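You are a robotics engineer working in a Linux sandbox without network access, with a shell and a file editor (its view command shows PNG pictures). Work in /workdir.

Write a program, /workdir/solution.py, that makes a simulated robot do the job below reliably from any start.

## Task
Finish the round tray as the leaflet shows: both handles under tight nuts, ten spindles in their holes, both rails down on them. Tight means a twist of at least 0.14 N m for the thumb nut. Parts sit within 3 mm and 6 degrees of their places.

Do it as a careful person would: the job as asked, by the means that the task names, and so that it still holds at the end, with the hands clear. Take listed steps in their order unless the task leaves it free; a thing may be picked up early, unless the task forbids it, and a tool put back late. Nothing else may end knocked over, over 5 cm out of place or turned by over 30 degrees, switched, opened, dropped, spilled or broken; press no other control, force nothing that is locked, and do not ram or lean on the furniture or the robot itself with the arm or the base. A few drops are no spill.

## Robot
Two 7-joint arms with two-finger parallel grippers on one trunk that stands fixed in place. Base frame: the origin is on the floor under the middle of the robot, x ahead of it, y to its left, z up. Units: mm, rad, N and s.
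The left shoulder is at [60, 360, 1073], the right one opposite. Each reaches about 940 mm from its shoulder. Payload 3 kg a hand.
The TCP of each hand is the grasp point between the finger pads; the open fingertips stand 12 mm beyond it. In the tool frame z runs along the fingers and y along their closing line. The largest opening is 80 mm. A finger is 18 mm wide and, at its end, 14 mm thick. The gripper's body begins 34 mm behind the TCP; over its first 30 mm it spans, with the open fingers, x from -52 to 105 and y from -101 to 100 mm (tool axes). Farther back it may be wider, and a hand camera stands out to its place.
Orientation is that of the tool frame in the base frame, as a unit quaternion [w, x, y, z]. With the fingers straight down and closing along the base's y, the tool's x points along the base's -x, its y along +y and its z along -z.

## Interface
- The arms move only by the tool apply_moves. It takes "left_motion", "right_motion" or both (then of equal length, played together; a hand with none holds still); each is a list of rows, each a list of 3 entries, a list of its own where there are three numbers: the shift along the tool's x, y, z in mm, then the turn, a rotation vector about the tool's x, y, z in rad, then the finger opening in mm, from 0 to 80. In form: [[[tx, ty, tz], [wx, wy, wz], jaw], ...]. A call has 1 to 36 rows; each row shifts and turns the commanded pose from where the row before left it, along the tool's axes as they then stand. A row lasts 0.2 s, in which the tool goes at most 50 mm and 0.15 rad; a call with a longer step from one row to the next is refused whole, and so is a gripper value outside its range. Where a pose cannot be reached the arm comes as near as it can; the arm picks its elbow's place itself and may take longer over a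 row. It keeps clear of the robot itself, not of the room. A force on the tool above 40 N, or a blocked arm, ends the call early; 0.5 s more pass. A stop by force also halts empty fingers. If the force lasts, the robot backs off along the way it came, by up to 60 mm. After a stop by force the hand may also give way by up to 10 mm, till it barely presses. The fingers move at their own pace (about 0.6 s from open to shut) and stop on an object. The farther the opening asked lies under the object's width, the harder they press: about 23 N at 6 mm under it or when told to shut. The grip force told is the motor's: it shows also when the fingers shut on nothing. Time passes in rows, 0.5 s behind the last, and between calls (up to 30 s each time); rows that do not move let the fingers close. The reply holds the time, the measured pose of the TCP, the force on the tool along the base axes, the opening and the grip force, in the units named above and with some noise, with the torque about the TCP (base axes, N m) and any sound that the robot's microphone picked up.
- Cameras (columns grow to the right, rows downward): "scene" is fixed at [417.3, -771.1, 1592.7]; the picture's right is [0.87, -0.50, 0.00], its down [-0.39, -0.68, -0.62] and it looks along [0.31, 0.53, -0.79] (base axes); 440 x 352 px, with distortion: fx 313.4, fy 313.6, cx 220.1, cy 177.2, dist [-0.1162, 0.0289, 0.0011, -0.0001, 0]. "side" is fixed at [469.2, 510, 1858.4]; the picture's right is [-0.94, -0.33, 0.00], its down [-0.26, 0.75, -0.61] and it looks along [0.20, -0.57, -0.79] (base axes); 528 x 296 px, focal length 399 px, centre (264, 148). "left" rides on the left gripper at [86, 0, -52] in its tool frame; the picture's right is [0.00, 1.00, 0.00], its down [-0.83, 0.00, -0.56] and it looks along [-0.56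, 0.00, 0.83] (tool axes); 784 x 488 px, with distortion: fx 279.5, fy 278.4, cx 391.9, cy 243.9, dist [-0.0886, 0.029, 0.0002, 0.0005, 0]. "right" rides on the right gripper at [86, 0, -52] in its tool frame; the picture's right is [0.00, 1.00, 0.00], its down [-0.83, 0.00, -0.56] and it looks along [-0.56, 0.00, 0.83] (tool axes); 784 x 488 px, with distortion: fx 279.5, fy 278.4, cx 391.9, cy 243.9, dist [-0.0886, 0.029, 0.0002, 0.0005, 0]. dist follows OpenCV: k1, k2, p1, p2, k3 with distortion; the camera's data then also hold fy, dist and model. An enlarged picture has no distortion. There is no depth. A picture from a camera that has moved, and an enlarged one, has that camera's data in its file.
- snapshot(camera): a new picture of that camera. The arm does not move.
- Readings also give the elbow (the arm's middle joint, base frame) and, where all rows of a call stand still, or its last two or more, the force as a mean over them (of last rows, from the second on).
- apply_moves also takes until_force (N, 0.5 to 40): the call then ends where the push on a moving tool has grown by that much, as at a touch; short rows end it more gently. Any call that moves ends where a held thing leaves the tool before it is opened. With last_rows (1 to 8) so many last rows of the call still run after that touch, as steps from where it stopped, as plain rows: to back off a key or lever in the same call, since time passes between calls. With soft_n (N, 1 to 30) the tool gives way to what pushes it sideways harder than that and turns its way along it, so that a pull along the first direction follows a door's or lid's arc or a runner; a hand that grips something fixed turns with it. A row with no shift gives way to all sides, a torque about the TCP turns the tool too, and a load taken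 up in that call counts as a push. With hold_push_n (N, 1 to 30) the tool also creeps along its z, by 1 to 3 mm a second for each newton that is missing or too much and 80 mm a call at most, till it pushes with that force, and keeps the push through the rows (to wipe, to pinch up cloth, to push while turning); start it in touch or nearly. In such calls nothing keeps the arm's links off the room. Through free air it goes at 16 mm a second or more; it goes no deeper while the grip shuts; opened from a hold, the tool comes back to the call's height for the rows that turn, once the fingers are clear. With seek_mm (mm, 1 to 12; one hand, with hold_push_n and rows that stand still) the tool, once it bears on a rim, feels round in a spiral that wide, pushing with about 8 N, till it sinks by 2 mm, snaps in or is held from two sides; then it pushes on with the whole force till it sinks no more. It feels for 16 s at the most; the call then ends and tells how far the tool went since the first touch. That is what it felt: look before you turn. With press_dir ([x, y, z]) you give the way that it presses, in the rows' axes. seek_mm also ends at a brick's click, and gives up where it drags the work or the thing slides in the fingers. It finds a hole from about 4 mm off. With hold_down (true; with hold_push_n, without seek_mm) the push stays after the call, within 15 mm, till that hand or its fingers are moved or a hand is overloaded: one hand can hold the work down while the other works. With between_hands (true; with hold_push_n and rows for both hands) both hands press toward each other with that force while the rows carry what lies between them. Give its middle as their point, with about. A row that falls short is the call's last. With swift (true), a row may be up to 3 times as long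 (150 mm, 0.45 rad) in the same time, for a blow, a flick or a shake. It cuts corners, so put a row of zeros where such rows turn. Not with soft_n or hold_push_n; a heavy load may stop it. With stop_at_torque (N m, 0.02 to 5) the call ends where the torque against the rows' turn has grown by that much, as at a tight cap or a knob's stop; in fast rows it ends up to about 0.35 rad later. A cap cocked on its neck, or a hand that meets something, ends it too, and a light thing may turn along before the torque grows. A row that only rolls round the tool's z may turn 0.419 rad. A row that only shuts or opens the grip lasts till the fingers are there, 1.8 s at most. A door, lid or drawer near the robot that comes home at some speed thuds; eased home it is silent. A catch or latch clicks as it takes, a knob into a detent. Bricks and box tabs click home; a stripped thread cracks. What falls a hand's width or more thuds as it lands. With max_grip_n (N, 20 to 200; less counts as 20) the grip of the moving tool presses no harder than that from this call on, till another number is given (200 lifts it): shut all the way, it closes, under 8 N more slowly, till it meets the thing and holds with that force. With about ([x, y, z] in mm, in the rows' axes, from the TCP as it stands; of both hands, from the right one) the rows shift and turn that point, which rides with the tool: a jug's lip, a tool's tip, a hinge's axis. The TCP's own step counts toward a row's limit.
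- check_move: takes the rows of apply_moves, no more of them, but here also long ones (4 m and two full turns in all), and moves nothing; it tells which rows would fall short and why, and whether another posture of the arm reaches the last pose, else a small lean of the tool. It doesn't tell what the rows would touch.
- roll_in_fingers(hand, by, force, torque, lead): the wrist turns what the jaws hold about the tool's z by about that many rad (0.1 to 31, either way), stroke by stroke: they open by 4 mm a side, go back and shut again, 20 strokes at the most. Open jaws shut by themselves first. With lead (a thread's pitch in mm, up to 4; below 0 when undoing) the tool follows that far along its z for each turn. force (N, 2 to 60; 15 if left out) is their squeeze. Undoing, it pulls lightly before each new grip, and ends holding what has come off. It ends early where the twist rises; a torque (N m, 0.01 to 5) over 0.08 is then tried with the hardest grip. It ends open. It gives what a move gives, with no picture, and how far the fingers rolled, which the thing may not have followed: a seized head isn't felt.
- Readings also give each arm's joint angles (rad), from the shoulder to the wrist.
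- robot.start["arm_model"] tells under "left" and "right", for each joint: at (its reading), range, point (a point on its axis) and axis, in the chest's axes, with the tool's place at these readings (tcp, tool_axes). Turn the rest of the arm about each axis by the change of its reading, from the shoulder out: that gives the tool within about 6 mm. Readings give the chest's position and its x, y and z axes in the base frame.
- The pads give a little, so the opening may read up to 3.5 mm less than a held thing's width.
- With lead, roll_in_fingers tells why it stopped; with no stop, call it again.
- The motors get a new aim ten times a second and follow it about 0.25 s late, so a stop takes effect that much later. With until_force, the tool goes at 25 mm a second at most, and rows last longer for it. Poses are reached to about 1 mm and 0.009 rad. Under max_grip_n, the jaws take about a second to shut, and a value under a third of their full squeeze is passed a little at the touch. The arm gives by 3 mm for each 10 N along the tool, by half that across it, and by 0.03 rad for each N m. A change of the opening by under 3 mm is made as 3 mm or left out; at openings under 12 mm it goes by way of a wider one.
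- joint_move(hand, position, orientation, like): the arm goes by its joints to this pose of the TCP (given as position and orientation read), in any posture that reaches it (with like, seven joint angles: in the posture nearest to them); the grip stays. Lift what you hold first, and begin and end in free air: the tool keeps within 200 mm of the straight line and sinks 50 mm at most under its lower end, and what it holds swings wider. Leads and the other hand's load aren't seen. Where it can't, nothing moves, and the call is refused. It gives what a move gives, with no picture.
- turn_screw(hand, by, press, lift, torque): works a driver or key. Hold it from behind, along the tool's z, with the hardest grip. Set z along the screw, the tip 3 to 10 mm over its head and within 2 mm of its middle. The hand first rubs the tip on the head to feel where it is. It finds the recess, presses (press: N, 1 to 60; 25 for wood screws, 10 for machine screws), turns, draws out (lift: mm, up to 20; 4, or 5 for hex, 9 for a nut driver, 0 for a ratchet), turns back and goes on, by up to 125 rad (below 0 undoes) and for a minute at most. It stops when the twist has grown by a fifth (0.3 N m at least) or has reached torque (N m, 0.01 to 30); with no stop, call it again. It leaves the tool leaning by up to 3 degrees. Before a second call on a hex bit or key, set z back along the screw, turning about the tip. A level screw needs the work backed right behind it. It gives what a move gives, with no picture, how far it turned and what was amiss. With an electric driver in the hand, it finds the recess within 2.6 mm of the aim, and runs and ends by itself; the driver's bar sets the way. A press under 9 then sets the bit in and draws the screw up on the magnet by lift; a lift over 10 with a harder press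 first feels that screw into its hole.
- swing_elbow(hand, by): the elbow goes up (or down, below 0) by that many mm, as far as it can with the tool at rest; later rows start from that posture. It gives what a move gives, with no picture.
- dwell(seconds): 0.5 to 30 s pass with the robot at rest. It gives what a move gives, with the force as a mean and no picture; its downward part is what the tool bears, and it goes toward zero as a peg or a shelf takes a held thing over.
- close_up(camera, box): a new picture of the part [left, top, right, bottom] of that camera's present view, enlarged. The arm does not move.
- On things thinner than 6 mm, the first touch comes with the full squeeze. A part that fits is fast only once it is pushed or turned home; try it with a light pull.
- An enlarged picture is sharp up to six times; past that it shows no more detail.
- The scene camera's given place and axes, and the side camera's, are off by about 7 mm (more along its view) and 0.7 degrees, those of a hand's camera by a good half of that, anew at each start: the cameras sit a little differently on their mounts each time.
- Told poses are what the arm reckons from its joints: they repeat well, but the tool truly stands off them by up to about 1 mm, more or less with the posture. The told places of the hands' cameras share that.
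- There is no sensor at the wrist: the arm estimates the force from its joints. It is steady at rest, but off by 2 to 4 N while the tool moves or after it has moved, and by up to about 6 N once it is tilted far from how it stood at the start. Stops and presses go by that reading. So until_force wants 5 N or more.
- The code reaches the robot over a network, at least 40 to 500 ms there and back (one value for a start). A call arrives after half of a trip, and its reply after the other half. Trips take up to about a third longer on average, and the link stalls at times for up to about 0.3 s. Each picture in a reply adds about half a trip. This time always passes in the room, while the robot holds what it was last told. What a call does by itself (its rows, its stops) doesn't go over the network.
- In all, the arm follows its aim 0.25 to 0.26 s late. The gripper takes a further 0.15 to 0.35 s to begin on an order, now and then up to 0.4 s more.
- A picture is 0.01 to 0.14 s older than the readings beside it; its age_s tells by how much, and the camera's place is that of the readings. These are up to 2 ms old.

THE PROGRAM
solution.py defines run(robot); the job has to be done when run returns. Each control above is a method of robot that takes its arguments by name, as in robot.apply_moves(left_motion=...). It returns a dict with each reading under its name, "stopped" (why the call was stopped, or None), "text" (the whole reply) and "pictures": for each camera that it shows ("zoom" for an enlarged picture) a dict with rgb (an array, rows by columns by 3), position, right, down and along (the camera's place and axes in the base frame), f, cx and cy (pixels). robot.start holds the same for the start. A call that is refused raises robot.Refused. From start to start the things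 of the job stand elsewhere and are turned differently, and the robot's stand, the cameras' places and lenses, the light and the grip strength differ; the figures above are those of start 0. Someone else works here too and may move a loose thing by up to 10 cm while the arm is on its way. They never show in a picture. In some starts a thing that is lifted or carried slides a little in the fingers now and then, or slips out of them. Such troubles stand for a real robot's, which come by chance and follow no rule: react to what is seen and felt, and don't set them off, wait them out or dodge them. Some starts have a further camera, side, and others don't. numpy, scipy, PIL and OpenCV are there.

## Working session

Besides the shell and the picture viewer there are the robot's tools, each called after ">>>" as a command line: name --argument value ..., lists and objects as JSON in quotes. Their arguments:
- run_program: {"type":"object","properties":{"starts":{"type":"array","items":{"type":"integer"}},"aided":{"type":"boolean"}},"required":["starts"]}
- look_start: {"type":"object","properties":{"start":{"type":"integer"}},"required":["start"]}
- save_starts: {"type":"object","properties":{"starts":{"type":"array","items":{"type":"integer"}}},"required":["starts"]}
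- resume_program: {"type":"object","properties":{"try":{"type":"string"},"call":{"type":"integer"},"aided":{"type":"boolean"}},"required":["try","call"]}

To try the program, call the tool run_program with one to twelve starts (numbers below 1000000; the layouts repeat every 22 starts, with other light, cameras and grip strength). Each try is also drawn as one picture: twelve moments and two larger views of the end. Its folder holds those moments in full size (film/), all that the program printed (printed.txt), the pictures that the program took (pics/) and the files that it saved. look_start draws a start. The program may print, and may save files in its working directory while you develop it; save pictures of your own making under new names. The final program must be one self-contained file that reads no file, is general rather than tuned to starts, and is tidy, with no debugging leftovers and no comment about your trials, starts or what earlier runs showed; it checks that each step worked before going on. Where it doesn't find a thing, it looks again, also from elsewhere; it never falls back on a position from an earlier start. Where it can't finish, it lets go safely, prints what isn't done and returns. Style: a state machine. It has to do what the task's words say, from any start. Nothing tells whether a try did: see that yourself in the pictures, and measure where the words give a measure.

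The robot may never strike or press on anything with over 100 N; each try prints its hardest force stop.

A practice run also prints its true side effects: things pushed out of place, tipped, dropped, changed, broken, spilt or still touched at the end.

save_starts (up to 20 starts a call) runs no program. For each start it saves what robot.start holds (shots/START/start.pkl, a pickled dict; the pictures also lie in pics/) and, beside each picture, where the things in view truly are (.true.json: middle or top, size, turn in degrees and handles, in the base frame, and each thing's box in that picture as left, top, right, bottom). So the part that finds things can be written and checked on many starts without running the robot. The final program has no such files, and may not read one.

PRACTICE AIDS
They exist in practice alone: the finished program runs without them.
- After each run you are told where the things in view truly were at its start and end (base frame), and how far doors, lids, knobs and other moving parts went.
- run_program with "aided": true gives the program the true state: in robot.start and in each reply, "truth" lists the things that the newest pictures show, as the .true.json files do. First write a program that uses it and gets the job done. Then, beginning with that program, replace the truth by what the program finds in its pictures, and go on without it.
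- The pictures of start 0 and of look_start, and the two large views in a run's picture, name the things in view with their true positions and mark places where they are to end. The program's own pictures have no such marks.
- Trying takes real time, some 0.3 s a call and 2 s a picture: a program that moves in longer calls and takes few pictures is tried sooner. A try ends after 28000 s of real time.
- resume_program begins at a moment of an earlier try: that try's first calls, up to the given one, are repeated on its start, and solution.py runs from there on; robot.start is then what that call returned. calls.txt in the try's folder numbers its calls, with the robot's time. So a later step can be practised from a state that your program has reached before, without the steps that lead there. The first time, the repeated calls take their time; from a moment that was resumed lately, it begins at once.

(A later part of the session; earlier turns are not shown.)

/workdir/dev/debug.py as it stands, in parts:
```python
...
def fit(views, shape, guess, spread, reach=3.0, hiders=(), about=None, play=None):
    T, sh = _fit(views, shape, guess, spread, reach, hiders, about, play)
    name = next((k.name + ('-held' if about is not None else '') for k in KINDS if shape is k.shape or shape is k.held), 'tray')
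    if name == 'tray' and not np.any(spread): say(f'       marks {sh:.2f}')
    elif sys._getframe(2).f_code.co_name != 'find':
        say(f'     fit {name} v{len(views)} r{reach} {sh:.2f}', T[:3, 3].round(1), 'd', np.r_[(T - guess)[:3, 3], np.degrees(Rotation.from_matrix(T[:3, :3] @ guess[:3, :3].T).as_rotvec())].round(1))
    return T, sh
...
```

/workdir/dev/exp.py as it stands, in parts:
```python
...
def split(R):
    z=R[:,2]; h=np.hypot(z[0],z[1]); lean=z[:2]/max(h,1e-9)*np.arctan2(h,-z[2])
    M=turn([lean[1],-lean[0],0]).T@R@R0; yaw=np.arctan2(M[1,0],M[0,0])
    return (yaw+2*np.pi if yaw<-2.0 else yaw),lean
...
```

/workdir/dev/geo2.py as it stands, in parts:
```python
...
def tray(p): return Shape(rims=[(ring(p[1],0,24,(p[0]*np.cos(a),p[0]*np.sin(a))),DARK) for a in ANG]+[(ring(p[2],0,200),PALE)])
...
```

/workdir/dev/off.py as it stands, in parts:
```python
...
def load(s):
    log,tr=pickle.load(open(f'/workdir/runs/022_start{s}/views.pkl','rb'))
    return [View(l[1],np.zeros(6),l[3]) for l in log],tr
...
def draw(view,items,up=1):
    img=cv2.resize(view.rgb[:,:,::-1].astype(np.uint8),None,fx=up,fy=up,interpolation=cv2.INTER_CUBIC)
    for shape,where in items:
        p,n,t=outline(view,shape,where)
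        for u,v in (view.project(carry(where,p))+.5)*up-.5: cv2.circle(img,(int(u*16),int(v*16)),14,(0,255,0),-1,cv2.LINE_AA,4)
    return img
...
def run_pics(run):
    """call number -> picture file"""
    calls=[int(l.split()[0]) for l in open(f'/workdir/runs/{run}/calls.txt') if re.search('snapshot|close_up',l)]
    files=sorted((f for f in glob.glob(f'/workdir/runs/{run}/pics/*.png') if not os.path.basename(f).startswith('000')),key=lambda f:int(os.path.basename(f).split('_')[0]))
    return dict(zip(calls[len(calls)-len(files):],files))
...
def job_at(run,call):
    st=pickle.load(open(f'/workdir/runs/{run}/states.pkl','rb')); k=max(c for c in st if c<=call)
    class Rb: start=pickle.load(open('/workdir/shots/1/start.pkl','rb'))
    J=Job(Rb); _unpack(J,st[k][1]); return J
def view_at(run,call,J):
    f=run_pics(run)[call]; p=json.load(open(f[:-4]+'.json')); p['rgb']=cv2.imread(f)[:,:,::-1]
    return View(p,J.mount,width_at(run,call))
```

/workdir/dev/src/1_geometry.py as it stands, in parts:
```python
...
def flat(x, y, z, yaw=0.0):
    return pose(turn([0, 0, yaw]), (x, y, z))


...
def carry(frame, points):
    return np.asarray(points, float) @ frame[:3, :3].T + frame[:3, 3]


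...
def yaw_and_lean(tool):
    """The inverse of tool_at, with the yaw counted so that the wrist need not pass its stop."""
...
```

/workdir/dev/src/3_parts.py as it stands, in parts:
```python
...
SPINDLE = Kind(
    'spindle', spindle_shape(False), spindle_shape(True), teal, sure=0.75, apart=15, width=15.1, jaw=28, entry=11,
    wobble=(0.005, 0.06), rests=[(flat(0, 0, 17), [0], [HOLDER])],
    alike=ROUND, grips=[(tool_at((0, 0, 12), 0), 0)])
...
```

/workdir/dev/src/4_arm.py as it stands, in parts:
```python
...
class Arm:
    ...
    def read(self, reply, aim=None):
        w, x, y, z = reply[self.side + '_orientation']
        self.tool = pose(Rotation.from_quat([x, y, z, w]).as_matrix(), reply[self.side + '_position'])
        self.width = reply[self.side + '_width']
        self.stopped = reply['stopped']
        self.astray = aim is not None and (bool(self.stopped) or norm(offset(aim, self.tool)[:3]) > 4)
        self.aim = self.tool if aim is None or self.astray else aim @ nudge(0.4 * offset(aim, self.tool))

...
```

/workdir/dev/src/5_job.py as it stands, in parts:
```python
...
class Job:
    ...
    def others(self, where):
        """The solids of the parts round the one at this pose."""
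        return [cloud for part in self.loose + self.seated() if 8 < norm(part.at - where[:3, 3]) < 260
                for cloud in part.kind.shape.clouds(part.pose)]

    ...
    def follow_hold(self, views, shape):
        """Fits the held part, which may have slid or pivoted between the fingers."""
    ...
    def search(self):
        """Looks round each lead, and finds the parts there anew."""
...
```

```bash
cd /workdir/dev; sed -n 331,800p src/5_job.py; cat debug.py off.py build.py ed.py
```

```text
            self.arm.move(tool_at(self.tray[:3, 3] + spot, np.pi, lean), rest=3)
            views.append(self.look())
        rough = self.seek_tray(views[:4], self.tray[:3, 3], self.tray[2, 3] + np.arange(-24, 25, 4))
        found, share = self.tray if rough is None else rough, 0.0
        for reach in (12, 6, 2):
            found, share = fit(views, Shape(rims=TRAY_HOLES + TRAY_EDGE), found, (6, 6, 6, 0, 0, 0.04), reach,
                               play=(4, 4, 4, 0.01, 0.01, 0.01))
        if share < 0.8:
            self.searches += 1
            return State.FIND_TRAY if self.searches < MOST_TRIES else State.LEAVE
        self.mount, self.tray, self.home, self.searches = views[0].mount, found, found, 0
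        self.leads = [self.home[:3, 3] + (*station, 0) for station in STATIONS[:2]]
        return State.SEARCH

    def search(self):
        """Looks round each lead, and finds the parts there anew."""
        while self.leads:
            views = self.look_round(self.leads.pop(0))
            middle = views[0].tool[:3, 3]
            aside = norm((middle - self.tray[:3, 3])[:2])
            if aside < 400 and not self.follow_tray(views) and not self.refind_tray():
                return State.LEAVE
            self.loose = [part for part in self.loose if norm((part.at - middle)[:2]) > 240]
            if aside < 200 and self.seat is not None and not self.seat.filled and self.missing(self.seat.kind) > 0:
                self.find_cocked(views, self.seat)
            for kind in KINDS:
                self.find(views, kind, middle)
        return State.CHOOSE

    def choose(self):
        """Decides on the next step."""
        seat = self.seat = next((seat for seat in self.seats if not seat.done), None)
        if self.leads:
            return State.SEARCH
        self.shift = self.tray_shift()
        if self.shift is not None:
            return State.SLIDE_TRAY
        if seat is None:
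            return State.INSPECT
        if seat.tries >= MOST_TRIES:
            return State.LEAVE
        if seat.filled:
            return State.RUN_DOWN
        for part, self.shift in self.candidates(seat):
            if self.choose_grasp(part, seat):
                return State.PICK
        if self.searches >= len(STATIONS):
            return State.LEAVE
        self.leads.append(self.home[:3, 3] + (*STATIONS[self.searches], 0))
        self.searches += 1
        return State.SEARCH

    def candidates(self, seat):
        """The parts that might fill a seat, best first, each with the way that its holder is to be drawn.

        A part that blocks the seat comes first. The holder is drawn within reach by the first of its spindles and
        pushed back by the last, both near its middle."""
        racked = self.racked() if seat.kind is SPINDLE else []
        parts = [part for part in self.loose_of(seat.kind) if part not in racked]
        blocking = [part for part in parts if norm((part.pose - self.tray @ seat.place)[:2, 3]) < 20]
        parts = blocking or sorted(parts, key=lambda part: norm((part.at - SHOULDER)[:2]))
        if blocking or not racked:
            return [(part, None) for part in parts]
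        if self.anchor is None:
            self.anchor = np.mean([part.at for part in racked], axis=0) - (35, 0, 0)
        racked.sort(key=lambda part: norm(part.at - self.anchor))
        shift = self.holder_shift(racked)
        farthest = sorted(racked[1:], key=lambda part: -norm((part.at - SHOULDER)[:2]))
        drawing = [] if shift is None else [(part, shift) for part in racked]
        return drawing + [(part, None) for part in parts + farthest + racked[:1]]

    def holder_shift(self, racked):
        spare = min(SHOULDER[0] + np.sqrt(max(845 ** 2 - (part.at[1] - SHOULDER[1]) ** 2, 0)) - part.at[0]
                    for part in racked)
        if len(racked) == 1 and self.holder_slid[0] < -20:
            return np.array([min(-self.holder_slid[0], spare), -self.holder_slid[1], 0]) if spare > 5 else None
        way = min(12 - spare, self.anchor[0] - SHOULDER[0] - 560)
        return np.array([-way, 0, 0]) if spare < -8 and way > 12 else None

    def tray_shift(self):
        """The far seats are out of reach till the tray is drawn nearer; afterwards it goes back."""
        if self.slides >= 8 or not all(seat.done for seat in self.seats[:4]):
            return None
        if all(seat.done for seat in self.seats if seat.place[0, 3] > 0):
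            return -self.tray_slid if norm(self.tray_slid) > 20 else None
        excess = max(norm((carry(self.tray, (*hole, 0)) - SHOULDER)[:2]) for hole in HOLES) - 780
        return np.array([-excess - 16, 0, 0]) if excess > 0 else None

    def slide_tray(self):
        """Draws the tray by the handle whose pull turns it the straighter."""
        self.slides += 1
        handles = [part for part in self.seated() if part.kind is HANDLE]
        turning = np.sign(self.shift[0]) * (heading(self.tray) - heading(self.home) + 0.01)
        handles.sort(key=lambda part: -turning * part.at[1])
        before = self.tray[:3, 3]
        held = any(self.choose_grasp(handle) for handle in handles) and self.take_hold()
        if held:
            self.tray = flat(*self.draw(1)) @ self.tray
            self.let_go()
            self.arm.move(raised(self.arm.aim, 30), step=8)
        if not self.refind_tray():
            return State.LEAVE
        if held:
            self.tray_slid += (self.tray[:3, 3] - before) * (1, 1, 0)
        return State.CHOOSE

    def pick(self):
        self.seat.tries += 1
        if not self.take_hold():
            return self.lose(self.part.at)
        return State.LIFT if self.shift is None else State.SLIDE_HOLDER

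    def slide_holder(self):
        """Draws the holder by the spindle in hand, which is not let go there: under load it would jump out."""
        way = self.draw(3.5)
        self.holder_slid, self.anchor = self.holder_slid + way, self.anchor + way
        for part in self.racked():
            part.pose = flat(*way) @ part.pose
        if len(self.racked()) > 1:
            self.leads.append(self.anchor + (35, 0, 0))
        return State.LIFT

    def lift(self):
        self.loose.remove(self.part)
        if not (self.arm.move(raised(self.arm.aim, 15), step=3) and self.holding()):
            return self.lose(self.part.at)
        return State.PLACE

    def seat_pose(self, height=0.0):
        """Where the tool is when the held part stands so high over its seat."""
        return raised(self.tray @ self.seat.place @ self.twist @ inv(self.hold), height)

    def place(self):
        """Brings the held part over its seat, sets it in and lets go."""
        for _ in range(4):
            if not (self.travel(self.seat_pose()) and self.holding()):
                break
            views = self.look_at_hold()
            self.follow_hold(views, self.part.kind.held)
            if not self.follow_tray(views[:1], 4.0):
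                if not self.refind_tray():
                    return State.LEAVE
            elif self.insert():
                self.let_go()
                return State.CHECK
            if not self.holding():
                break
        return State.LEAVE if self.holding() else self.lose(self.arm.tool[:3, 3])

    def insert(self):
        """Aims anew and lowers the part, a little aside if it has caught before. Tells whether it is down."""
        arm, kind = self.arm, self.seat.kind
        for aside in ((0, 0), (0, 0), (1.2, 0), (-1.2, 0), (0, 1), (0, -1)):
            if not (self.lower(self.seat_pose(kind.entry + 12), rest=3) and self.holding()):
                return False
            views = self.look_at_hold()
            if not (self.follow_hold(views, kind.held) and self.follow_tray(views[:1], 2.0)):
                return False
            beside = flat(*carry(flat(0, 0, 0, yaw_and_lean(arm.aim)[0]), (*aside, 0)))
            if self.lower(beside @ self.seat_pose(kind.entry + 3), step=4):
                arm.move(beside @ self.seat_pose(0.3), step=1.2, rest=2, until_force=7)
            if not (self.holding() and self.follow_hold(self.look_at_hold(), kind.shape)):
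                return False
            if arm.tool[2, 3] - self.seat_pose()[2, 3] < 2.2:
                return True
            arm.move(raised(arm.tool, kind.entry + 3 - (arm.tool - self.seat_pose())[2, 3]), step=2)
        return False

    def check(self):
        seat = self.seat
        self.arm.move(raised(self.arm.aim, 20), step=5)
        self.arm.move(raised(self.arm.aim, 25), step=15, rest=3)
        seat.filled = True
        views = [self.look()]
        if not (self.follow_tray(views) and self.sits(views, seat)):
            seat.filled = self.refind_tray() and self.sits(self.look_round(self.tray[:3, 3]), seat)
        if not seat.filled:
            return self.lose(self.tray[:3, 3])
        seat.done, seat.tries, self.searches = seat.kind is not NUT, 0, 0
        return State.CHOOSE

    def over_nut(self, height, roll):
        return tool_at(carry(self.tray, (*self.seat.place[:2, 3], height)), heading(self.tray) + roll)

    def measure_nut(self):
        """Looks at the nut from over it, and notes how high it stands. Tells whether it was seen."""
        seat, arm = self.seat, self.arm
        over = self.over_nut(62, STROKE)
        if norm((arm.tool - over)[:2, 3]) > 10:
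            self.travel(over, jaw=NUT.jaw)
        elif arm.tool[2, 3] < over[2, 3] - 20:
            arm.move(raised(arm.aim, 22), step=8)
        if not arm.move(over, step=10, jaw=NUT.jaw, rest=3, until_force=10):
            return False
        views = [self.look()]
        if not self.follow_tray(views):
            return False
        views.append(self.look_closer(views[0], carry(self.tray @ seat.place, (0, 0, 10)), 25))
        share, found = self.refit(views, NUT, self.tray @ seat.place, (0.3, 0.3, 4, 0, 0, 0))
        if share > NUT.sure - 0.1:
            seat.place[2, 3] = found[2, 3] - self.tray[2, 3]
        return share > NUT.sure - 0.1

    def straddle_nut(self):
        """Sets the open fingers round the nut, at the start of a stroke. Tells whether the tray is as expected."""
        goal = self.over_nut(max(self.seat.place[2, 3] + 17, 21), STROKE)
        return self.arm.move(goal, step=5, jaw=27, rest=2, until_force=10) and self.follow_tray([self.look()])

    def run_down(self):
        """Spins the nut till it is nearly home, in strokes short enough to miss the handle's bow."""
        seat = self.seat
        seat.tries += 1
        if not self.measure_nut():
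            if not self.refind_tray():
                return State.LEAVE
            seat.filled = self.sits(self.look_round(self.tray[:3, 3]), seat)
            return State.CHOOSE
        strokes = int((seat.place[2, 3] - NUT_DOWN - 0.5) / FALL)
        if strokes < 2:
            return State.TIGHTEN
        roll = np.array([0, 0, 0, 0, 0, STROKE / 2])
        stroke, jaws = [0 * roll, *[roll] * 4, 0 * roll, *[-roll] * 4], [0] * 5 + [27] * 5
        for count in map(len, np.array_split(range(strokes), -(-strokes // 3))):
            if not (self.straddle_nut() and self.arm.play(stroke * count, jaws * count)):
                break
            seat.place[2, 3] -= count * FALL
        return State.CHOOSE

    def tighten(self):
        """Turns the nut home till its twist is felt, and then on with a firm grip."""
        seat, arm = self.seat, self.arm
        for _ in range(7):
            if not self.straddle_nut():
                return State.CHOOSE
            arm.read(self.robot.roll_in_fingers(hand='right', by=2 * STROKE, lead=PITCH, torque=NUT_TWIST))
            arm.jaw, seat.place[2, 3] = NUT.jaw, max(seat.place[2, 3] - FALL, NUT_DOWN)
            if 'torque' in (arm.stopped or ''):
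                break
        wrung = self.wring() and self.wring()
        seat.done = wrung and self.measure_nut() and bool(seat.place[2, 3] < NUT_DOWN + 0.8)
        return State.CHOOSE

    def wring(self):
        """Turns the nut in short steps till the fingers slide over it or the tray begins to turn along."""
        arm = self.arm
        held = self.straddle_nut() and arm.set_jaw(0, max_grip_n=30) and abs(arm.width - NUT.width) < 2
        before = heading(self.tray)
        for _ in range(4 if held else 0):
            if not (arm.play([np.array([0, 0, 0, 0, 0, 0.22])], [0]) and self.follow_tray([self.look()], 4.0)
                    and abs(heading(self.tray) - before) < 0.04):
                break
        arm.set_jaw(NUT.jaw, max_grip_n=200)
        return bool(held)

    def inspect(self):
        """Looks at the finished tray from all sides, and takes up again whatever is not in its seat."""
        self.inspections += 1
        views = self.look_round(self.tray[:3, 3])
        if not self.follow_tray(views) and self.refind_tray():
            views = self.look_round(self.tray[:3, 3])
        empty = [seat for seat in self.seats if not self.sits(views, seat)]
        for seat in empty:
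            seat.filled = seat.done = False
        self.leads.append(self.tray[:3, 3])
        return State.CHOOSE if empty and self.inspections < 3 else State.LEAVE

    def leave(self):
        """Sets down what is still held, takes the hand clear and tells what is left to do."""
        if self.hold is not None:
            self.travel(self.part.pose @ inv(self.hold))
            self.arm.move(self.part.pose @ inv(self.hold), step=3, until_force=7)
            self.let_go()
        if self.tray is not None:
            self.travel(tool_at(SHOULDER + (440, 0, -50), 0))
        undone = [seat.name for seat in self.seats if not seat.done]
        print('Not done: ' + ', '.join(undone) + '.' if undone else 'The tray is finished.')


def run(robot):
    Job(robot).run()


# ======== dev only
import pickle, time, traceback, sys
np.set_printoptions(precision=2, suppress=True, linewidth=250)
_log = open('debug.txt', 'w'); _n = dict(calls=0, clock=0, pics=0, truth=None, t0=time.process_time())
def say(*a): print(*a, file=_log, flush=True)
def six(T): o = offset(np.eye(4), T); return np.r_[o[:3], np.degrees(o[3:])]
class Spy:
    def __init__(s, r): s._r = r; s.start = r.start; s.Refused = r.Refused
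    def __getattr__(s, name):
        f = getattr(s._r, name)
        def call(**kw):
            rep = f(**kw); _n['calls'] += 1
            if 'clock' in rep: _n['clock'] = rep['clock']
            if rep.get('truth'): _n['truth'] = rep['truth']
            if name in ('snapshot', 'close_up'): say(f"  #{_n['calls']} {name}")
            elif 'right_position' in rep:
                w, x, y, z = rep['right_orientation']; T = pose(Rotation.from_quat([x, y, z, w]).as_matrix(), rep['right_position']); yaw, lean = yaw_and_lean(T)
                extra = [l for l in rep['text'].split('\n') if l and not l.startswith(('left_', 'right_', 'chest', 'clock', 'right joints', 'left joints', 'stopped in'))]
                say(f"  #{_n['calls']} t{rep['clock']:.0f} {name[:5]} n{len(kw.get('right_motion', []))}", T[:3, 3].round(1), 'y%.2f' % yaw, lean, 'f', np.array(rep['right_ft_force']), 'w', rep['right_width'], ('g%.0f' % rep['right_grip_force']) if rep['right_grip_force'] > 5 else '', ('STOP ' + rep['stopped'][:150]) if rep['stopped'] else '', extra or '')
            return rep
        return call
_fit = fit
def fit(views, shape, guess, spread, reach=3.0, hiders=(), about=None, play=None):
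    T, sh = _fit(views, shape, guess, spread, reach, hiders, about, play)
    name = next((k.name + ('-held' if about is not None else '') for k in KINDS if shape is k.shape or shape is k.held), 'tray')
    if name == 'tray' and not np.any(spread): say(f'       marks {sh:.2f}')
    elif sys._getframe(2).f_code.co_name != 'find':
        say(f'     fit {name} v{len(views)} r{reach} {sh:.2f}', T[:3, 3].round(1), 'd', np.r_[(T - guess)[:3, 3], np.degrees(Rotation.from_matrix(T[:3, :3] @ guess[:3, :3].T).as_rotvec())].round(1))
    return T, sh
def _pack(job):
    def enc(v):
        if isinstance(v, Part): return ('P', v.kind.name, v.pose, job.loose.index(v) if v in job.loose else -1)
        if isinstance(v, Seat): return ('S', job.seats.index(v))
        return v
    d = {k: enc(v) for k, v in vars(job).items() if k not in ('robot', 'arm', 'seats', 'loose')}
    return d, [{k: v for k, v in vars(s).items() if k != 'kind'} for s in job.seats], [{**vars(p), 'kind': p.kind.name} for p in job.loose], job.arm.jaw
def _unpack(job, packed):
    d, seats, loose, jaw = packed; K = {k.name: k for k in KINDS}
    for s, v in zip(job.seats, seats): vars(s).update(v)
    job.loose = [Part(**{**p, 'kind': K[p['kind']]}) for p in loose]; job.arm.jaw = jaw
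    for k, v in d.items():
        if isinstance(v, tuple) and v and isinstance(v[0], str): v = job.seats[v[1]] if v[0] == 'S' else job.loose[v[3]] if v[3] >= 0 else Part(K[v[1]], v[2])
        setattr(job, k, v)
RESUME = None
STOP_AFTER = None
def HOOK(job, state): return state
def run(robot):
    job = Job(Spy(robot)); state = State.PARK_LEFT; states = {}
    if RESUME:
        name, packed, _n['calls'] = pickle.loads(RESUME); _unpack(job, packed); state = State[name]
    try:
        while state is not None:
            state = HOOK(job, state)
            if state is None: break
            states[_n['calls']] = (state.name, pickle.loads(pickle.dumps(_pack(job))), _n['calls']); pickle.dump(states, open('states.pkl', 'wb'))
            say(f"== {state.name} call {_n['calls']} t{_n['clock']:.0f} cpu{time.process_time() - _n['t0']:.0f}", job.seat.name if job.seat else '', f'try{job.seat.tries}' if job.seat else '')
            new = getattr(job, state.name.lower())()
            if state is State.LEAVE: break
            if state is State.SEARCH: say('   loose', ' '.join(f"{p.kind.name[0]}({p.at[0]:.0f},{p.at[1]:.0f},{p.at[2]:.0f}{'' if p.pose[2,2]>.9 else ' lying'})" for p in job.loose))
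            state = new
    except Exception:
        say(traceback.format_exc()); print(traceback.format_exc()[-600:])
import pickle,time,glob,sys
for f in ('1_geometry','2_vision','3_parts'): exec(open(f'/workdir/dev/src/{f}.py').read())
np.set_printoptions(precision=2,suppress=True,linewidth=220)
def load(s):
    log,tr=pickle.load(open(f'/workdir/runs/022_start{s}/views.pkl','rb'))
    return [View(l[1],np.zeros(6),l[3]) for l in log],tr
def six(T): o=offset(np.eye(4),T); return np.r_[o[:3],np.degrees(o[3:])]
def draw(view,items,up=1):
    img=cv2.resize(view.rgb[:,:,::-1].astype(np.uint8),None,fx=up,fy=up,interpolation=cv2.INTER_CUBIC)
    for shape,where in items:
        p,n,t=outline(view,shape,where)
        for u,v in (view.project(carry(where,p))+.5)*up-.5: cv2.circle(img,(int(u*16),int(v*16)),14,(0,255,0),-1,cv2.LINE_AA,4)
    return img
for f in ('4_arm','5_job'): exec(open(f'/workdir/dev/src/{f}.py').read())
import json,re,os
_d=open('/workdir/dev/debug.py').read(); exec(_d[_d.index('def _pack'):_d.index('RESUME = None')])
def run_pics(run):
    """call number -> picture file"""
    calls=[int(l.split()[0]) for l in open(f'/workdir/runs/{run}/calls.txt') if re.search('snapshot|close_up',l)]
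    files=sorted((f for f in glob.glob(f'/workdir/runs/{run}/pics/*.png') if not os.path.basename(f).startswith('000')),key=lambda f:int(os.path.basename(f).split('_')[0]))
    return dict(zip(calls[len(calls)-len(files):],files))
def width_at(run,call):
    w=80
    for l in open(f'/workdir/runs/{run}/debug.txt'):
        m=re.match(r'\s+#(\d+) .* w ([\d.]+)',l)
        if m and int(m[1])<call: w=float(m[2])
    return w
def job_at(run,call):
    st=pickle.load(open(f'/workdir/runs/{run}/states.pkl','rb')); k=max(c for c in st if c<=call)
    class Rb: start=pickle.load(open('/workdir/shots/1/start.pkl','rb'))
    J=Job(Rb); _unpack(J,st[k][1]); return J
def view_at(run,call,J):
    f=run_pics(run)[call]; p=json.load(open(f[:-4]+'.json')); p['rgb']=cv2.imread(f)[:,:,::-1]
    return View(p,J.mount,width_at(run,call))
"""python3 dev/build.py final | dev [run_folder call] [extra.py]"""
import sys,glob,pickle
src=''.join(open(f).read() for f in sorted(glob.glob('/workdir/dev/src/*.py')))
if sys.argv[1]=='dev':
    src+=open('/workdir/dev/debug.py').read(); a=sys.argv[2:]
    if a and not a[0].endswith('.py'):
        st=pickle.load(open(f'/workdir/runs/{a[0]}/states.pkl','rb'))[int(a[1])]; src+='RESUME = %r\n'%pickle.dumps(st); a=a[2:]; print('resume in',st[0])
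    if a: src+=open(a[0]).read()
open('/workdir/solution.py','w').write(src); compile(src,'solution.py','exec')
class Ed:
    def __init__(s,name): s.p='/workdir/dev/'+name; s.s=open(s.p).read()
    def rep(s,a,b):
        assert s.s.count(a)==1,(s.s.count(a),a); s.s=s.s.replace(a,b)
    def between(s,a,b,new):
        i=s.s.index(a); j=s.s.index(b,i+1) if b else len(s.s); s.s=s.s[:i]+new+s.s[j:]
    def __enter__(s): return s
    def __exit__(s,t,*a):
        if t is None: open(s.p,'w').write(s.s)
```

```bash
cd /workdir; cat dev/lg.sh; dev/lg.sh 034_start31 735 783 200; echo; dev/lg.sh 034_start35 915 945 200
```

```text
#!/bin/bash
# lg.sh run from to : the log between two call numbers
awk -v a=$2 -v b=$3 '/^ +#[0-9]+/{n=substr($1,2)+0} /^==/{n=$4+0} n>=a && n<=b' /workdir/runs/$1/debug.txt | grep -vE 'snapshot|close_up' | sed -E 's/ +/ /g; s/\[ /[/g; s/ \]/]/g; s/-0\. /0 /g; s/-0\.\]/0]/g; s/0\. /0 /g; s/0\.\]/0]/g; s/ q6 [0-9.]+//; s/apply //; s/stopped in row/row/; s/\(right hand\)//' | cut -c1-${4:-150}
 #735 t1355 n2 [602.6 -298.3 789.6] y1.52 [0.01 -0.01] f [0.5 0.8 1.5] w 28.3 
== CHECK call 735 t1355 cpu66 near spindle 4 try1
 #736 t1356 n4 [602.3 -298.5 810.2] y1.52 [0.01 -0.01] f [0.1 0.4 1.] w 28.3 
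 #737 t1358 n5 [602.2 -298.1 834.8] y1.52 [0.01 -0.01] f [0.5 0.3 0.7] w 28.3 
 fit tray v1 r3.0 0.90 [739.5 -257. 760.3] d [0.2 0.1 0.3 0 0 0.1]
 marks 0.91
 fit spindle v1 r4.0 0.97 [602.9 -298.7 776.9] d [0.1 0.2 -0.5 0.4 -0.2 0]
== CHOOSE call 738 t1358 cpu67 near spindle 4 try0
== PICK call 738 t1358 cpu67 near spindle 5 try0
 #739 t1360 n2 [602.8 -297.7 866.6] y1.52 [0.01 -0.01] f [0.7 0.5 1.7] w 28.3 
 #740 t1363 n15 [705. 34.9 866.6] y0.53 [0.31 0.18] f [-0.1 1.5 0.2] w 28.3 
 fit spindle v1 r4.0 1.00 [706.3 35.1 758.3] d [1.5 0 -0.1 0 0 0]
 #742 t1367 n16 [706.3 35.1 799.8] y0.53 [0.31 0.18] f [0.5 1.4 1.4] w 28.3 
 fit spindle v1 r4.0 0.91 [706.6 35.5 758.1] d [0.3 0.5 -0.2 0 0 0]
 #744 t1368 n3 [706.6 35.6 789.1] y0.53 [0.31 0.18] f [1.6 0.8 1.7] w 28.3 
 #745 t1370 n7 [706.4 35.6 770.2] y0.53 [0.31 0.18] f [1.1 1.2 0.1] w 28.3 
 #746 t1372 n2 [706.9 35. 769.8] y0.53 [0.31 0.19] f [1.8 1.4 -0.2] w 15.9 g36 
== SLIDE_HOLDER call 746 t1372 cpu67 near spindle 5 try1
 #747 t1379 n36 [807.8 34.2 770.2] y0.53 [0.31 0.18] f [-2.6 0.3 1.] w 15.9 g35 
 #748 t1380 n1 [807.8 34.2 770.2] y0.53 [0.31 0.18] f [-2.5 0.3 1.] w 15.9 g35 
 #749 t1381 n2 [806.1 33.7 770.8] y0.53 [0.32 0.19] f [3.8 -0.6 1.8] w 15.9 g35 
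== LIFT call 749 t1381 cpu67 near spindle 5 try1
 #750 t1383 n5 [805. 34. 784.9] y0.53 [0.31 0.18] f [-0.9 1.8 0.5] w 15.9 g35 
== PLACE call 750 t1383 cpu67 near spindle 5 try1
 #751 t1384 n5 [804.4 33.9 866.5] y0.53 [0.31 0.18] f [-0.9 1.4 2.] w 15.9 g35 
 #752 t1388 n17 [624.2 -342.3 868.] y1.51 [0.02 0.36] f [-0.6 1.5 -0.4] w 15.9 g35 
 fit spindle-held v2 r2.5 0.84 [624.4 -342.5 856.5] d [0 -0.5 0.1 0 0 0]
 fit spindle-held v2 r2.5 0.89 [624.4 -342.3 856.6] d [0.1 1.3 0.1 6.5 -0.3 0]
 fit spindle-held v2 r2.5 0.84 [624.4 -342.6 856.5] d [-0.1 -2.1 0 -6.4 0.4 0]
 fit spindle-held v2 r2.5 0.46 [624.1 -343.4 857.] d [-0.2 1.7 0.2 1.2 0 0]
 fit spindle-held v2 r2.5 0.77 [624.4 -342.8 856.4] d [-0.2 -3.8 -0.4 -12.1 0.7 0]
 fit spindle-held v2 r3.5 0.91 [624.4 -343.2 856.9] d [0 -1.2 0.5 0.3 0 0]
 fit tray v1 r4.0 0.89 [739.1 -257.1 760.1] d [-0.5 -0.1 0 0 0 0.1]
 marks 0.88
 #755 t1393 n15 [625.1 -341.5 811.9] y1.52 [0.02 0.36] f [-0.2 0.4 0.5] w 15.9 g35 
 fit spindle-held v2 r2.5 0.87 [625.6 -342.6 800.6] d [0 0 0 0 0 0]
 fit spindle-held v2 r2.5 0.87 [625.6 -342.5 800.6] d [0.1 1.6 -0.2 6.8 -0.3 0]
 fit spindle-held v2 r2.5 0.86 [625.6 -342.8 800.5] d [-0.1 -1.7 0 -6.3 0.3 0]
 fit spindle-held v2 r2.5 0.62 [625.6 -343. 801.1] d [0.2 2.4 -0.2 5.3 -0.3 0]
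 fit spindle-held v2 r2.5 0.83 [625.6 -343. 800.5] d [-0.1 -3.3 -0.2 -12.1 0.6 0]
 fit spindle-held v2 r3.5 0.87 [625.6 -342.6 800.6] d [0 0 0 0 0 0]
 fit spindle-held v2 r3.5 0.87 [625.6 -342.6 800.5] d [0 0 3. 0.1 0 0]
 fit spindle-held v2 r3.5 0.81 [625.7 -341.1 799.7] d [0.2 1.5 5.2 -0.1 0.1 0]
 fit spindle-held v2 r3.5 0.21 [625.4 -344.9 792.] d [-0.1 -2.3 1.4 -2. 0.1 0]
 fit tray v1 r2.0 0.81 [739.3 -257.3 760.4] d [0.3 -0.2 0.3 0 0 0]
 marks 0.82
 #758 t1396 n5 [624.8 -342.6 803.4] y1.52 [0.02 0.36] f [-0.5 1.2 0] w 15.9 g35 
 #759 t1399 n14 [625. -342.5 789.5] y1.52 [0.02 0.36] f [-0.4 0.3 0.2] w 15.9 g35 
 fit spindle-held v2 r2.5 0.84 [625.2 -343.6 778.4] d [0 -0.2 0.1 -0.5 0 0]
 fit spindle-held v2 r2.5 0.85 [625.2 -343.6 778.5] d [0 1.2 -0.1 4.8 -0.2 0]
 fit spindle-held v2 r2.5 0.84 [625.3 -343.6 778.3] d [-0.1 -1.7 0 -5.7 0.3 0]
 fit spindle-held v2 r2.5 0.61 [625. -344.4 778.9] d [-0.1 1.7 -0.2 3.8 -0.2 0]
 fit spindle-held v2 r2.5 0.77 [625.3 -343.7 778.2] d [-0.1 -3.3 -0.2 -9.7 0.5 0]
 fit spindle-held v2 r3.5 0.84 [625.2 -343.6 778.4] d [0 -0.3 0.1 -0.6 0.1 0]
 fit spindle-held v2 r3.5 0.83 [625.3 -343.6 778.4] d [0 -0.3 3.1 -0.6 0.1 0]
 fit spindle-held v2 r3.5 0.68 [625.3 -343.1 777.3] d [0.1 0.3 4.9 4.2 -0.3 0]
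 fit spindle-held v2 r3.5 0.28 [625.2 -345. 769.6] d [-0.1 -1.7 1.2 -0.7 0 0]
 #762 t1401 n2 [625. -342.5 789.6] y1.52 [0.02 0.36] f [-0.4 0.4 0] w 15.9 g35 
 #763 t1403 n2 [625. -342.5 789.6] y1.52 [0.02 0.36] f [-0.4 0.4 0.2] w 28.1 ['heard: thud']
== CHECK call 763 t1403 cpu70 near spindle 5 try1
 #764 t1404 n4 [625.2 -342.3 809.1] y1.52 [0.02 0.36] f [0.3 0.5 0.5] w 28.1 
 #765 t1406 n5 [625. -342.2 834.4] y1.52 [0.02 0.36] f [-1.1 1. -0.2] w 28.1 
 fit tray v1 r3.0 0.70 [739.4 -257.2 760.4] d [0 0.2 0.4 0 0 -0.1]
 marks 0.64
 fit spindle v1 r4.0 0.00 [625.3 -343.4 777.4] d [0 0 0 0 0 0]
 fit spindle v1 r2.0 0.00 [625.3 -343.4 777.4] d [0 0 0 0 0 0]
 fit spindle v1 r7.0 0.00 [625.3 -343.4 777.4] d [0 0 0 0 0 0]
 #767 t1407 n2 [624.5 -342.3 867.3] y1.52 [0.02 0.36] f [0 1.9 -0.5] w 28.1 
 #768 t1412 n20 [740.2 -257.3 949.7] y3.29 [0 0] f [-0.5 1.7 0.6] w 79.8 
 #770 t1416 n16 [740 -257.1 950.7] y1.72 [0 0] f [-0.6 1.3 -0.1] w 79.8 
 #772 t1420 n16 [739.8 -257. 951.] y0.15 [0 0] f [0.8 0.3 0.4] w 79.8 
 #774 t1424 n16 [739.7 -257.1 950.3] y-1.42 [0 0] f [-0.2 1.1 0.4] w 79.8 
 fit tray v4 r7.0 0.87 [738.9 -257. 760.2] d [-0.5 0.1 0.1 0 0 1.2]
 marks 0.84
 fit tray v4 r3.0 0.87 [738.9 -257. 760.2] d [0 0 0.1 0 0 0]
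 marks 0.84
 #776 t1430 n4 [738.7 -257.2 950.3] y-1.42 [0 0] f [0.1 0.9 0.9] w 79.8 
 #778 t1433 n16 [738.8 -256.7 949.8] y0.15 [0 0] f [0.9 -0.8 0.6] w 79.8 
 #780 t1437 n16 [738.6 -257. 950.2] y1.72 [0 0] f [-0.6 0.4 1.2] w 79.8 
 #782 t1441 n16 [738.8 -257.5 950] y3.30 [0 0] f [1.7 0.4 0.8] w 79.8 
 fit spindle v4 r4.0 0.02 [625. -343.4 777.2] d [0 -0.1 0 0 0 0]
 fit spindle v4 r2.0 0.02 [624.9 -343.3 777.1] d [0 0 -0.1 0 0 0]
 fit spindle v4 r7.0 0.02 [624.9 -343.4 777.2] d [0 0 0 0 0 0]
== SEARCH call 783 t1441 cpu76 near spindle 5 try1

 #915 t1668 n5 [609.6 -249.5 834.6] y1.73 [0.01 -0.01] f [-1. 0.7 -1.1] w 28.2 
 fit tray v1 r3.0 1.00 [751.3 -265.2 760.6] d [0.1 -0.2 0.5 0 0 -0.2]
 marks 0.99
 fit spindle v1 r4.0 0.98 [609.1 -249.3 777.] d [0 0.3 -0.6 0.1 -0.2 0]
== CHOOSE call 916 t1668 cpu77 near spindle 3 try0
== PICK call 916 t1668 cpu77 near spindle 4 try0
 #917 t1670 n2 [609.6 -248.9 868.1] y1.73 [0.01 -0.01] f [-0.7 0.6 -0.6] w 28.2 
 #918 t1672 n11 [651.3 -26. 867.3] y2.09 [-0.01 0] f [0.3 -0.1 -0.7] w 28.2 
 fit spindle v1 r4.0 0.94 [651.3 -25.4 758.5] d [0.5 0.2 0 0 0 -0.1]
 #920 t1677 n16 [651.9 -25.5 800.3] y2.09 [0 0] f [-1.3 0.6 -1.1] w 28.2 
 fit spindle v1 r4.0 1.00 [651.4 -25.4 758.3] d [0.1 0.1 -0.2 0 0 0]
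 #922 t1678 n3 [652.1 -25.7 790.8] y2.10 [0 0] f [-1.1 0.6 -0.7] w 28.2 
 #923 t1681 n8 [651.7 -25.6 770.2] y2.10 [0 0] f [-0.8 -0.4 -1.1] w 28.2 
 #924 t1682 n2 [651.7 -25.6 770.4] y2.09 [0 0] f [-1.5 -0.4 -0.9] w 15.3 g23 
== LIFT call 924 t1682 cpu77 near spindle 4 try1
 #925 t1684 n5 [651.5 -25.7 785.2] y2.09 [0 0] f [-0.8 0.2 -1.9] w 15.3 g23 
== PLACE call 925 t1684 cpu77 near spindle 4 try1
 #926 t1686 n5 [651.5 -25.5 867.8] y2.09 [0 0] f [-0.2 0.3 -0.9] w 15.3 g23 
 #927 t1689 n13 [612.7 -299.1 867.9] y1.72 [0 0] f [-0.8 0.9 -0.6] w 15.3 g24 
 fit spindle-held v2 r2.5 0.99 [612.2 -298.3 855.8] d [-0.8 0.1 0.1 -0.2 0.1 0]
 fit tray v1 r4.0 0.97 [751.5 -265.1 760.4] d [0.1 0.1 0.3 0 0 0.1]
 marks 0.95
 #930 t1694 n15 [613.5 -299.7 812.9] y1.72 [0.01 0] f [-0.7 1.4 -0.5] w 15.3 g23 
 fit spindle-held v2 r2.5 1.00 [613.1 -299. 800.9] d [0.1 -0.4 0 1.5 0.3 0]
 fit tray v1 r2.0 0.99 [751.4 -265.1 760.6] d [-0.1 0 0.6 0 0 0]
 marks 1.00
 #933 t1697 n5 [613.3 -299.1 803.7] y1.73 [0.01 -0.02] f [-1.4 1. -0.4] w 15.3 g23 
 #934 t1700 n14 [613.1 -298.9 790.2] y1.73 [0.01 -0.02] f [-0.3 0.7 -0.2] w 15.3 g23 
 fit spindle-held v2 r2.5 1.00 [612.8 -298.4 778.5] d [0.1 -0.1 0.1 -0.7 -0.1 0]
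 #937 t1702 n2 [613.1 -298.9 790.2] y1.73 [0.01 -0.02] f [-0.2 0.6 -0.2] w 15.3 g23 
 #938 t1703 n2 [613.1 -298.9 790.2] y1.73 [0.01 -0.02] f [-0.1 0.7 0] w 28.2 ['heard: thud']
== CHECK call 938 t1703 cpu78 near spindle 4 try1
 #939 t1705 n4 [612.9 -298.7 810.5] y1.73 [0.01 -0.02] f [0.1 0.9 -1.2] w 28.2 
 #940 t1706 n5 [613.1 -298.6 835.] y1.73 [0.01 -0.02] f [-0.7 0.7 -1.5] w 28.2 
 fit tray v1 r3.0 0.72 [751.2 -264.9 760.5] d [-0.1 0.2 0.4 0 0 0]
 marks 0.63
 fit spindle v1 r4.0 0.00 [612.4 -299.3 777.5] d [0 0 0 0 0 0]
 fit spindle v1 r2.0 0.00 [612.4 -299.3 777.5] d [0 0 0 0 0 0]
 fit spindle v1 r7.0 0.00 [612.4 -299.3 777.5] d [0 0 0 0 0 0]
 #942 t1708 n2 [613.1 -299.4 867.1] y1.73 [0.01 -0.02] f [-1.2 0.7 -2.1] w 28.2 
 #943 t1712 n16 [752.3 -264.7 950.6] y3.28 [0 0] f [-0.6 0.2 -1.6] w 79.9 
 #945 t1716 n16 [751.5 -264.6 950.5] y1.71 [0 0] f [-0.4 0.3 -1.5] w 79.9 
```

```bash
cd /workdir; cat /tmp/x1.py; cat /tmp/m.sh; nproc; cat > /tmp/r1.py <<'E'
exec(open('/workdir/dev/off.py').read())
import sys
for run in sys.argv[1:]:
    st=pickle.load(open(f'/workdir/runs/{run}/states.pkl','rb')); log=open(f'/workdir/runs/{run}/debug.txt').read().split('\n')
    pics=run_pics(run); keys=sorted(st)
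    for l in log:
        m=re.match(r'== CHECK call (\d+) .* (far|near) spindle (\d)',l)
        if not m: continue
        c=int(m[1]); J=job_at(run,c); P=job_at(run,c-1)
        if P.hold is None: continue
        J.hold=P.hold
        vs=[view_at(run,k,J) for k in (c-3,c-2)]
        tool=vs[0].tool; about=flat(*tool[:3,3],yaw_and_lean(tool)[0])
        T,sh=fit(vs,SPINDLE.shape,tool@J.hold,(1,1,1,.05,.1,.008),2.5,J.others(tool@J.hold),about)
        seat=J.tray@J.seat.place; R=about[:3,:3].T
        foot=R@(carry(T,(0,0,-17))-carry(seat,(0,0,-17))); ax=R@T[:3,2]
        rel=[x for x in log if re.match(rf'\s+#{c} ',x)][0]; pre=[x for x in log if re.match(rf'\s+#{c-1} ',x)][0]
        f0=np.array(re.search(r'f \[(.*?)\]',pre)[1].split(),float); f1=np.array(re.search(r'f \[(.*?)\]',rel)[1].split(),float)
        print(run[4:],m[2][0]+m[3],c,'%.2f'%sh,'foot',foot.round(1),'tilt',np.degrees(ax[:2]).round(1),'df',(R@(f0-f1)).round(1),'lean %.2f'%norm(yaw_and_lean(tool)[1]),'THUD' if 'thud' in rel else '',flush=True)
E
for s in 29 31 32 33 35; do python3 /tmp/r1.py 034_start$s > /tmp/r1_$s.txt 2>&1 & done; wait; cat /tmp/r1_*.txt
```

```text
def run(robot):
    r = Spy(robot); arm = Arm(r, 'right'); arm.jaw = 0
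    def pic(n):
        p = r.close_up(camera='right', box=[272,230,512,380])['pictures']['zoom']; cv2.imwrite(f'x{n}.png', np.asarray(p['rgb'])[:, :, ::-1])
    pic(0)
    arm.set_jaw(28); pic(1)
    arm.move(raised(arm.aim, 8), step=4); pic(2)
    arm.move(raised(arm.aim, 12), step=5); pic(3)
    arm.move(raised(arm.aim, 25), step=15, rest=3); pic(4)
    r.dwell(seconds=3); pic(5)
#!/bin/bash
d=$(ls -d /workdir/runs/0* | tail -1); grep -vE 'snapshot|close_up' $d/debug.txt | cut -c1-200; python3 - $d <<'F'
import cv2,numpy as np,glob,sys
fs=sorted(glob.glob(sys.argv[1]+'/x*.png'))
ims=[cv2.resize(cv2.imread(f),(470,293),interpolation=cv2.INTER_AREA) for f in fs]
while len(ims)%3: ims.append(ims[0]*0)
cv2.imwrite('/tmp/a.png',np.vstack([np.hstack(ims[i:i+3]) for i in range(0,len(ims),3)]))
F
2
start29 f1 517 0.97 foot [0.1 0.1 0.9] tilt [0.6 0.1] df [-0.8 -0.9  1.6] lean 0.09 
start29 f2 550 0.91 foot [-0.5 -0.1  0.7] tilt [ 0.4 -0.4] df [ 0.   0.  -0.1] lean 0.30 
start29 f3 575 0.94 foot [-0.3  0.4  0.7] tilt [ 0.5 -0.1] df [-0.1  0.   0. ] lean 0.11 
start29 f4 600 1.00 foot [-0.  -0.2  1.1] tilt [1.6 0.9] df [0.1 0.1 0. ] lean 0.09 
start29 f5 625 0.99 foot [0.1 0.7 1.1] tilt [0.7 0.2] df [ 0.1 -0.1 -0.1] lean 0.02 
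start29 n1 693 1.00 foot [0.4 0.1 0.6] tilt [1.4 0.2] df [-0.1  0.   0.3] lean 0.04 
start29 n2 718 0.99 foot [-0.4 -0.   1.1] tilt [ 1.1 -0. ] df [-0.  -0.2  1. ] lean 0.02 
start29 n3 743 1.00 foot [-0.1  0.3  0.2] tilt [1.3 0.3] df [0.1 0.1 0.2] lean 0.02 
start29 n4 776 0.99 foot [-0.1  0.2  0.8] tilt [ 0.8 -0.3] df [-0.1 -0.   0.1] lean 0.02 
start29 n5 803 0.88 foot [-0.1  0.3  0.4] tilt [ 1.  -0.3] df [ 0.9  0.2 -0.2] lean 0.36 
start31 f1 484 0.95 foot [-0.1  0.   0.9] tilt [1.  0.2] df [-0.1 -0.1  0.2] lean 0.11 
start31 f2 517 0.88 foot [-0.  -0.2  0.5] tilt [ 1.1 -0.3] df [-0.2  0.2 -0.2] lean 0.30 
start31 f3 542 0.95 foot [-0.4 -0.2  1. ] tilt [ 1.8 -0.1] df [0.  0.1 0. ] lean 0.14 
start31 f4 567 0.98 foot [-0.3  0.   1. ] tilt [ 1.4 -0.3] df [-0.   0.1  0. ] lean 0.05 
start31 f5 592 0.99 foot [ 0.  -0.1  0.3] tilt [ 1.7 -1.3] df [-0.1  0.   0. ] lean 0.02 
start31 n1 660 1.00 foot [-0.3 -0.1  0.4] tilt [ 1.2 -0.3] df [ 0.2 -0.   0.2] lean 0.01 
start31 n2 685 0.99 foot [-0.1 -0.1  0.2] tilt [ 2.8 -1. ] df [ 0.2 -0.2  0. ] lean 0.03 
start31 n3 710 0.99 foot [-0.  -0.2  0.4] tilt [ 1.3 -0.3] df [0.1 0.3 0.1] lean 0.02 
start31 n4 735 0.99 foot [-0.3 -0.2  0.8] tilt [ 2.  -0.9] df [-0.1 -0.  -0.1] lean 0.01 
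start31 n5 763 0.86 foot [-0.   0.2  1. ] tilt [ 1.2 -0.1] df [ 0.   0.  -0.2] lean 0.36 THUD
start32 f1 578 0.96 foot [0.2 0.2 0.2] tilt [ 0.5 -0. ] df [-0.  -0.3  0.6] lean 0.12 
start32 f2 611 0.89 foot [-0.5 -0.   0.8] tilt [1.3 0.3] df [ 0.1 -0.4  1. ] lean 0.29 
start32 f3 636 0.99 foot [0.1 0.3 0.3] tilt [ 0.7 -0.1] df [ 0.1 -0.1  0. ] lean 0.13 
start32 f4 661 0.96 foot [0.6 0.1 0.6] tilt [1.6 0.2] df [-0.2 -0.1  0.1] lean 0.05 
start32 f5 686 1.00 foot [ 0.  -0.4  0.3] tilt [1.4 0.1] df [0.  0.  0.3] lean 0.01 
start32 n1 754 0.98 foot [0.1 0.  0.9] tilt [1.  0.3] df [0. 0. 0.] lean 0.01 
start32 n2 779 1.00 foot [0.6 0.3 0.2] tilt [1.6 0.2] df [-0.3 -0.1  0. ] lean 0.01 
start32 n3 804 1.00 foot [-0.1  0.3  0.8] tilt [1.4 0.3] df [ 0.1 -0.2 -0.2] lean 0.02 
start32 n4 829 1.00 foot [0.4 0.5 0.9] tilt [2.3 0.2] df [ 0.1 -0.1 -0.1] lean 0.02 
start32 n5 857 0.87 foot [0.3 0.3 0.2] tilt [ 0.4 -0.3] df [0.  0.1 0.1] lean 0.40 
start33 f1 488 0.98 foot [0.1 0.3 0.6] tilt [ 1.  -0.2] df [-0.1 -0.   0.3] lean 0.07 
start33 f2 522 0.96 foot [-0.1  0.2  0.4] tilt [ 0.3 -0.3] df [-0.3 -0.   2. ] lean 0.36 
start33 f3 547 0.94 foot [-0.1 -0.1  0.5] tilt [ 0.1 -0.2] df [-0.  -0.1 -0.2] lean 0.18 
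start33 f4 572 0.99 foot [-0.2  0.4  0.5] tilt [ 1.3 -0.4] df [-1.2 -0.6  3.3] lean 0.08 
start33 f5 597 1.00 foot [-0.1  0.1  0.9] tilt [1.2 0.1] df [-0.2  0.   1.6] lean 0.02 
start33 n1 700 1.00 foot [-0.1  0.4  0.4] tilt [ 0.8 -0.1] df [-0.1  0.   0.7] lean 0.03 
start33 n2 725 1.00 foot [-0.2  0.3  0.5] tilt [1.4 0.1] df [0.1 0.1 0. ] lean 0.02 
start33 n3 750 0.99 foot [-0.3  0.5  0.5] tilt [ 0.7 -0.1] df [-0.2 -0.6  2.5] lean 0.01 
start33 n4 775 0.99 foot [-0.1 -0.2  0.7] tilt [ 1.4 -0.5] df [-0.1  0.  -0.1] lean 0.01 
start33 n5 802 0.88 foot [0.2 0.  0.7] tilt [ 0.4 -0.2] df [0.1 0.  0. ] lean 0.38 
start35 f1 646 0.99 foot [-0.1 -0.1  0.6] tilt [ 1.4 -0.1] df [ 0.  -0.1  0. ] lean 0.01 
start35 f2 680 1.00 foot [ 0.4 -0.2  0.8] tilt [ 0.4 -0. ] df [-0.   0.1  0.1] lean 0.37 
start35 f3 713 0.94 foot [ 0.1 -0.1  0.4] tilt [ 1.4 -0.1] df [0.2 0.  0.1] lean 0.17 
start35 f4 738 0.99 foot [ 0.3 -0.1  0.5] tilt [0.7 0. ] df [ 0.2 -0.2  0.9] lean 0.13 
start35 f5 763 0.99 foot [0.3 0.2 0.2] tilt [ 1.9 -0.4] df [ 0.1  0.1 -0.1] lean 0.03 
start35 n1 863 0.99 foot [-0.1  0.2  0.4] tilt [ 1.7 -0.3] df [-0.1 -0.2  1.8] lean 0.02 
start35 n2 888 0.98 foot [ 0.4 -0.5  0.8] tilt [ 1.6 -0.5] df [-0.2 -0.1 -0.1] lean 0.01 
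start35 n3 913 0.98 foot [ 0.2 -0.1  0.7] tilt [ 1.2 -0.5] df [0.1 0.2 0.1] lean 0.01 
start35 n4 938 0.98 foot [ 0.3 -0.3  1. ] tilt [ 1.9 -0.8] df [-0.1  0.1 -0.2] lean 0.03 THUD
start35 n4 989 0.85 foot [ 0.5 -0.3  0.7] tilt [ 0.9 -0.2] df [0.  0.1 0. ] lean 0.38 
```

```bash
cd /workdir; cat > /tmp/r2.py <<'E'
exec(open('/workdir/dev/off.py').read())
out=[]
for run,calls in (('034_start35',(931,932,935,936)),('034_start31',(756,757,760,761))):
    J=job_at(run,calls[0]); row=[]
    for a,b in (calls[:2],calls[2:]):
        vs=[view_at(run,k,J) for k in (a,b)]
        J.follow_hold(vs,SPINDLE.held if a==calls[0] else SPINDLE.shape)
        img=draw(vs[1],[(SPINDLE.held,vs[0].tool@J.hold)],1)
        row.append(img)
    out.append(np.hstack(row))
cv2.imwrite('/tmp/a.png',np.vstack(out))
E
python3 /tmp/r2.py; python3 - <<'E'
import json,glob
f=sorted(glob.glob('/workdir/shots/1/pics/*.true.json'))[0]
d=json.load(open(f)); 
for t in (d if isinstance(d,list) else d.get('things',d)):
    if 'spindle' in str(t): print(t); break
E
```

```text
{'name': 'spindle', 'centre': [870.0, 100.0, 758.0], 'size': [16.0, 16.0, 56.0], 'yaw': -90.0, 'tilt': 0, 'foot_top_z': [730.0, 786.0], 'box': [368, 279, 381, 306]}
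```

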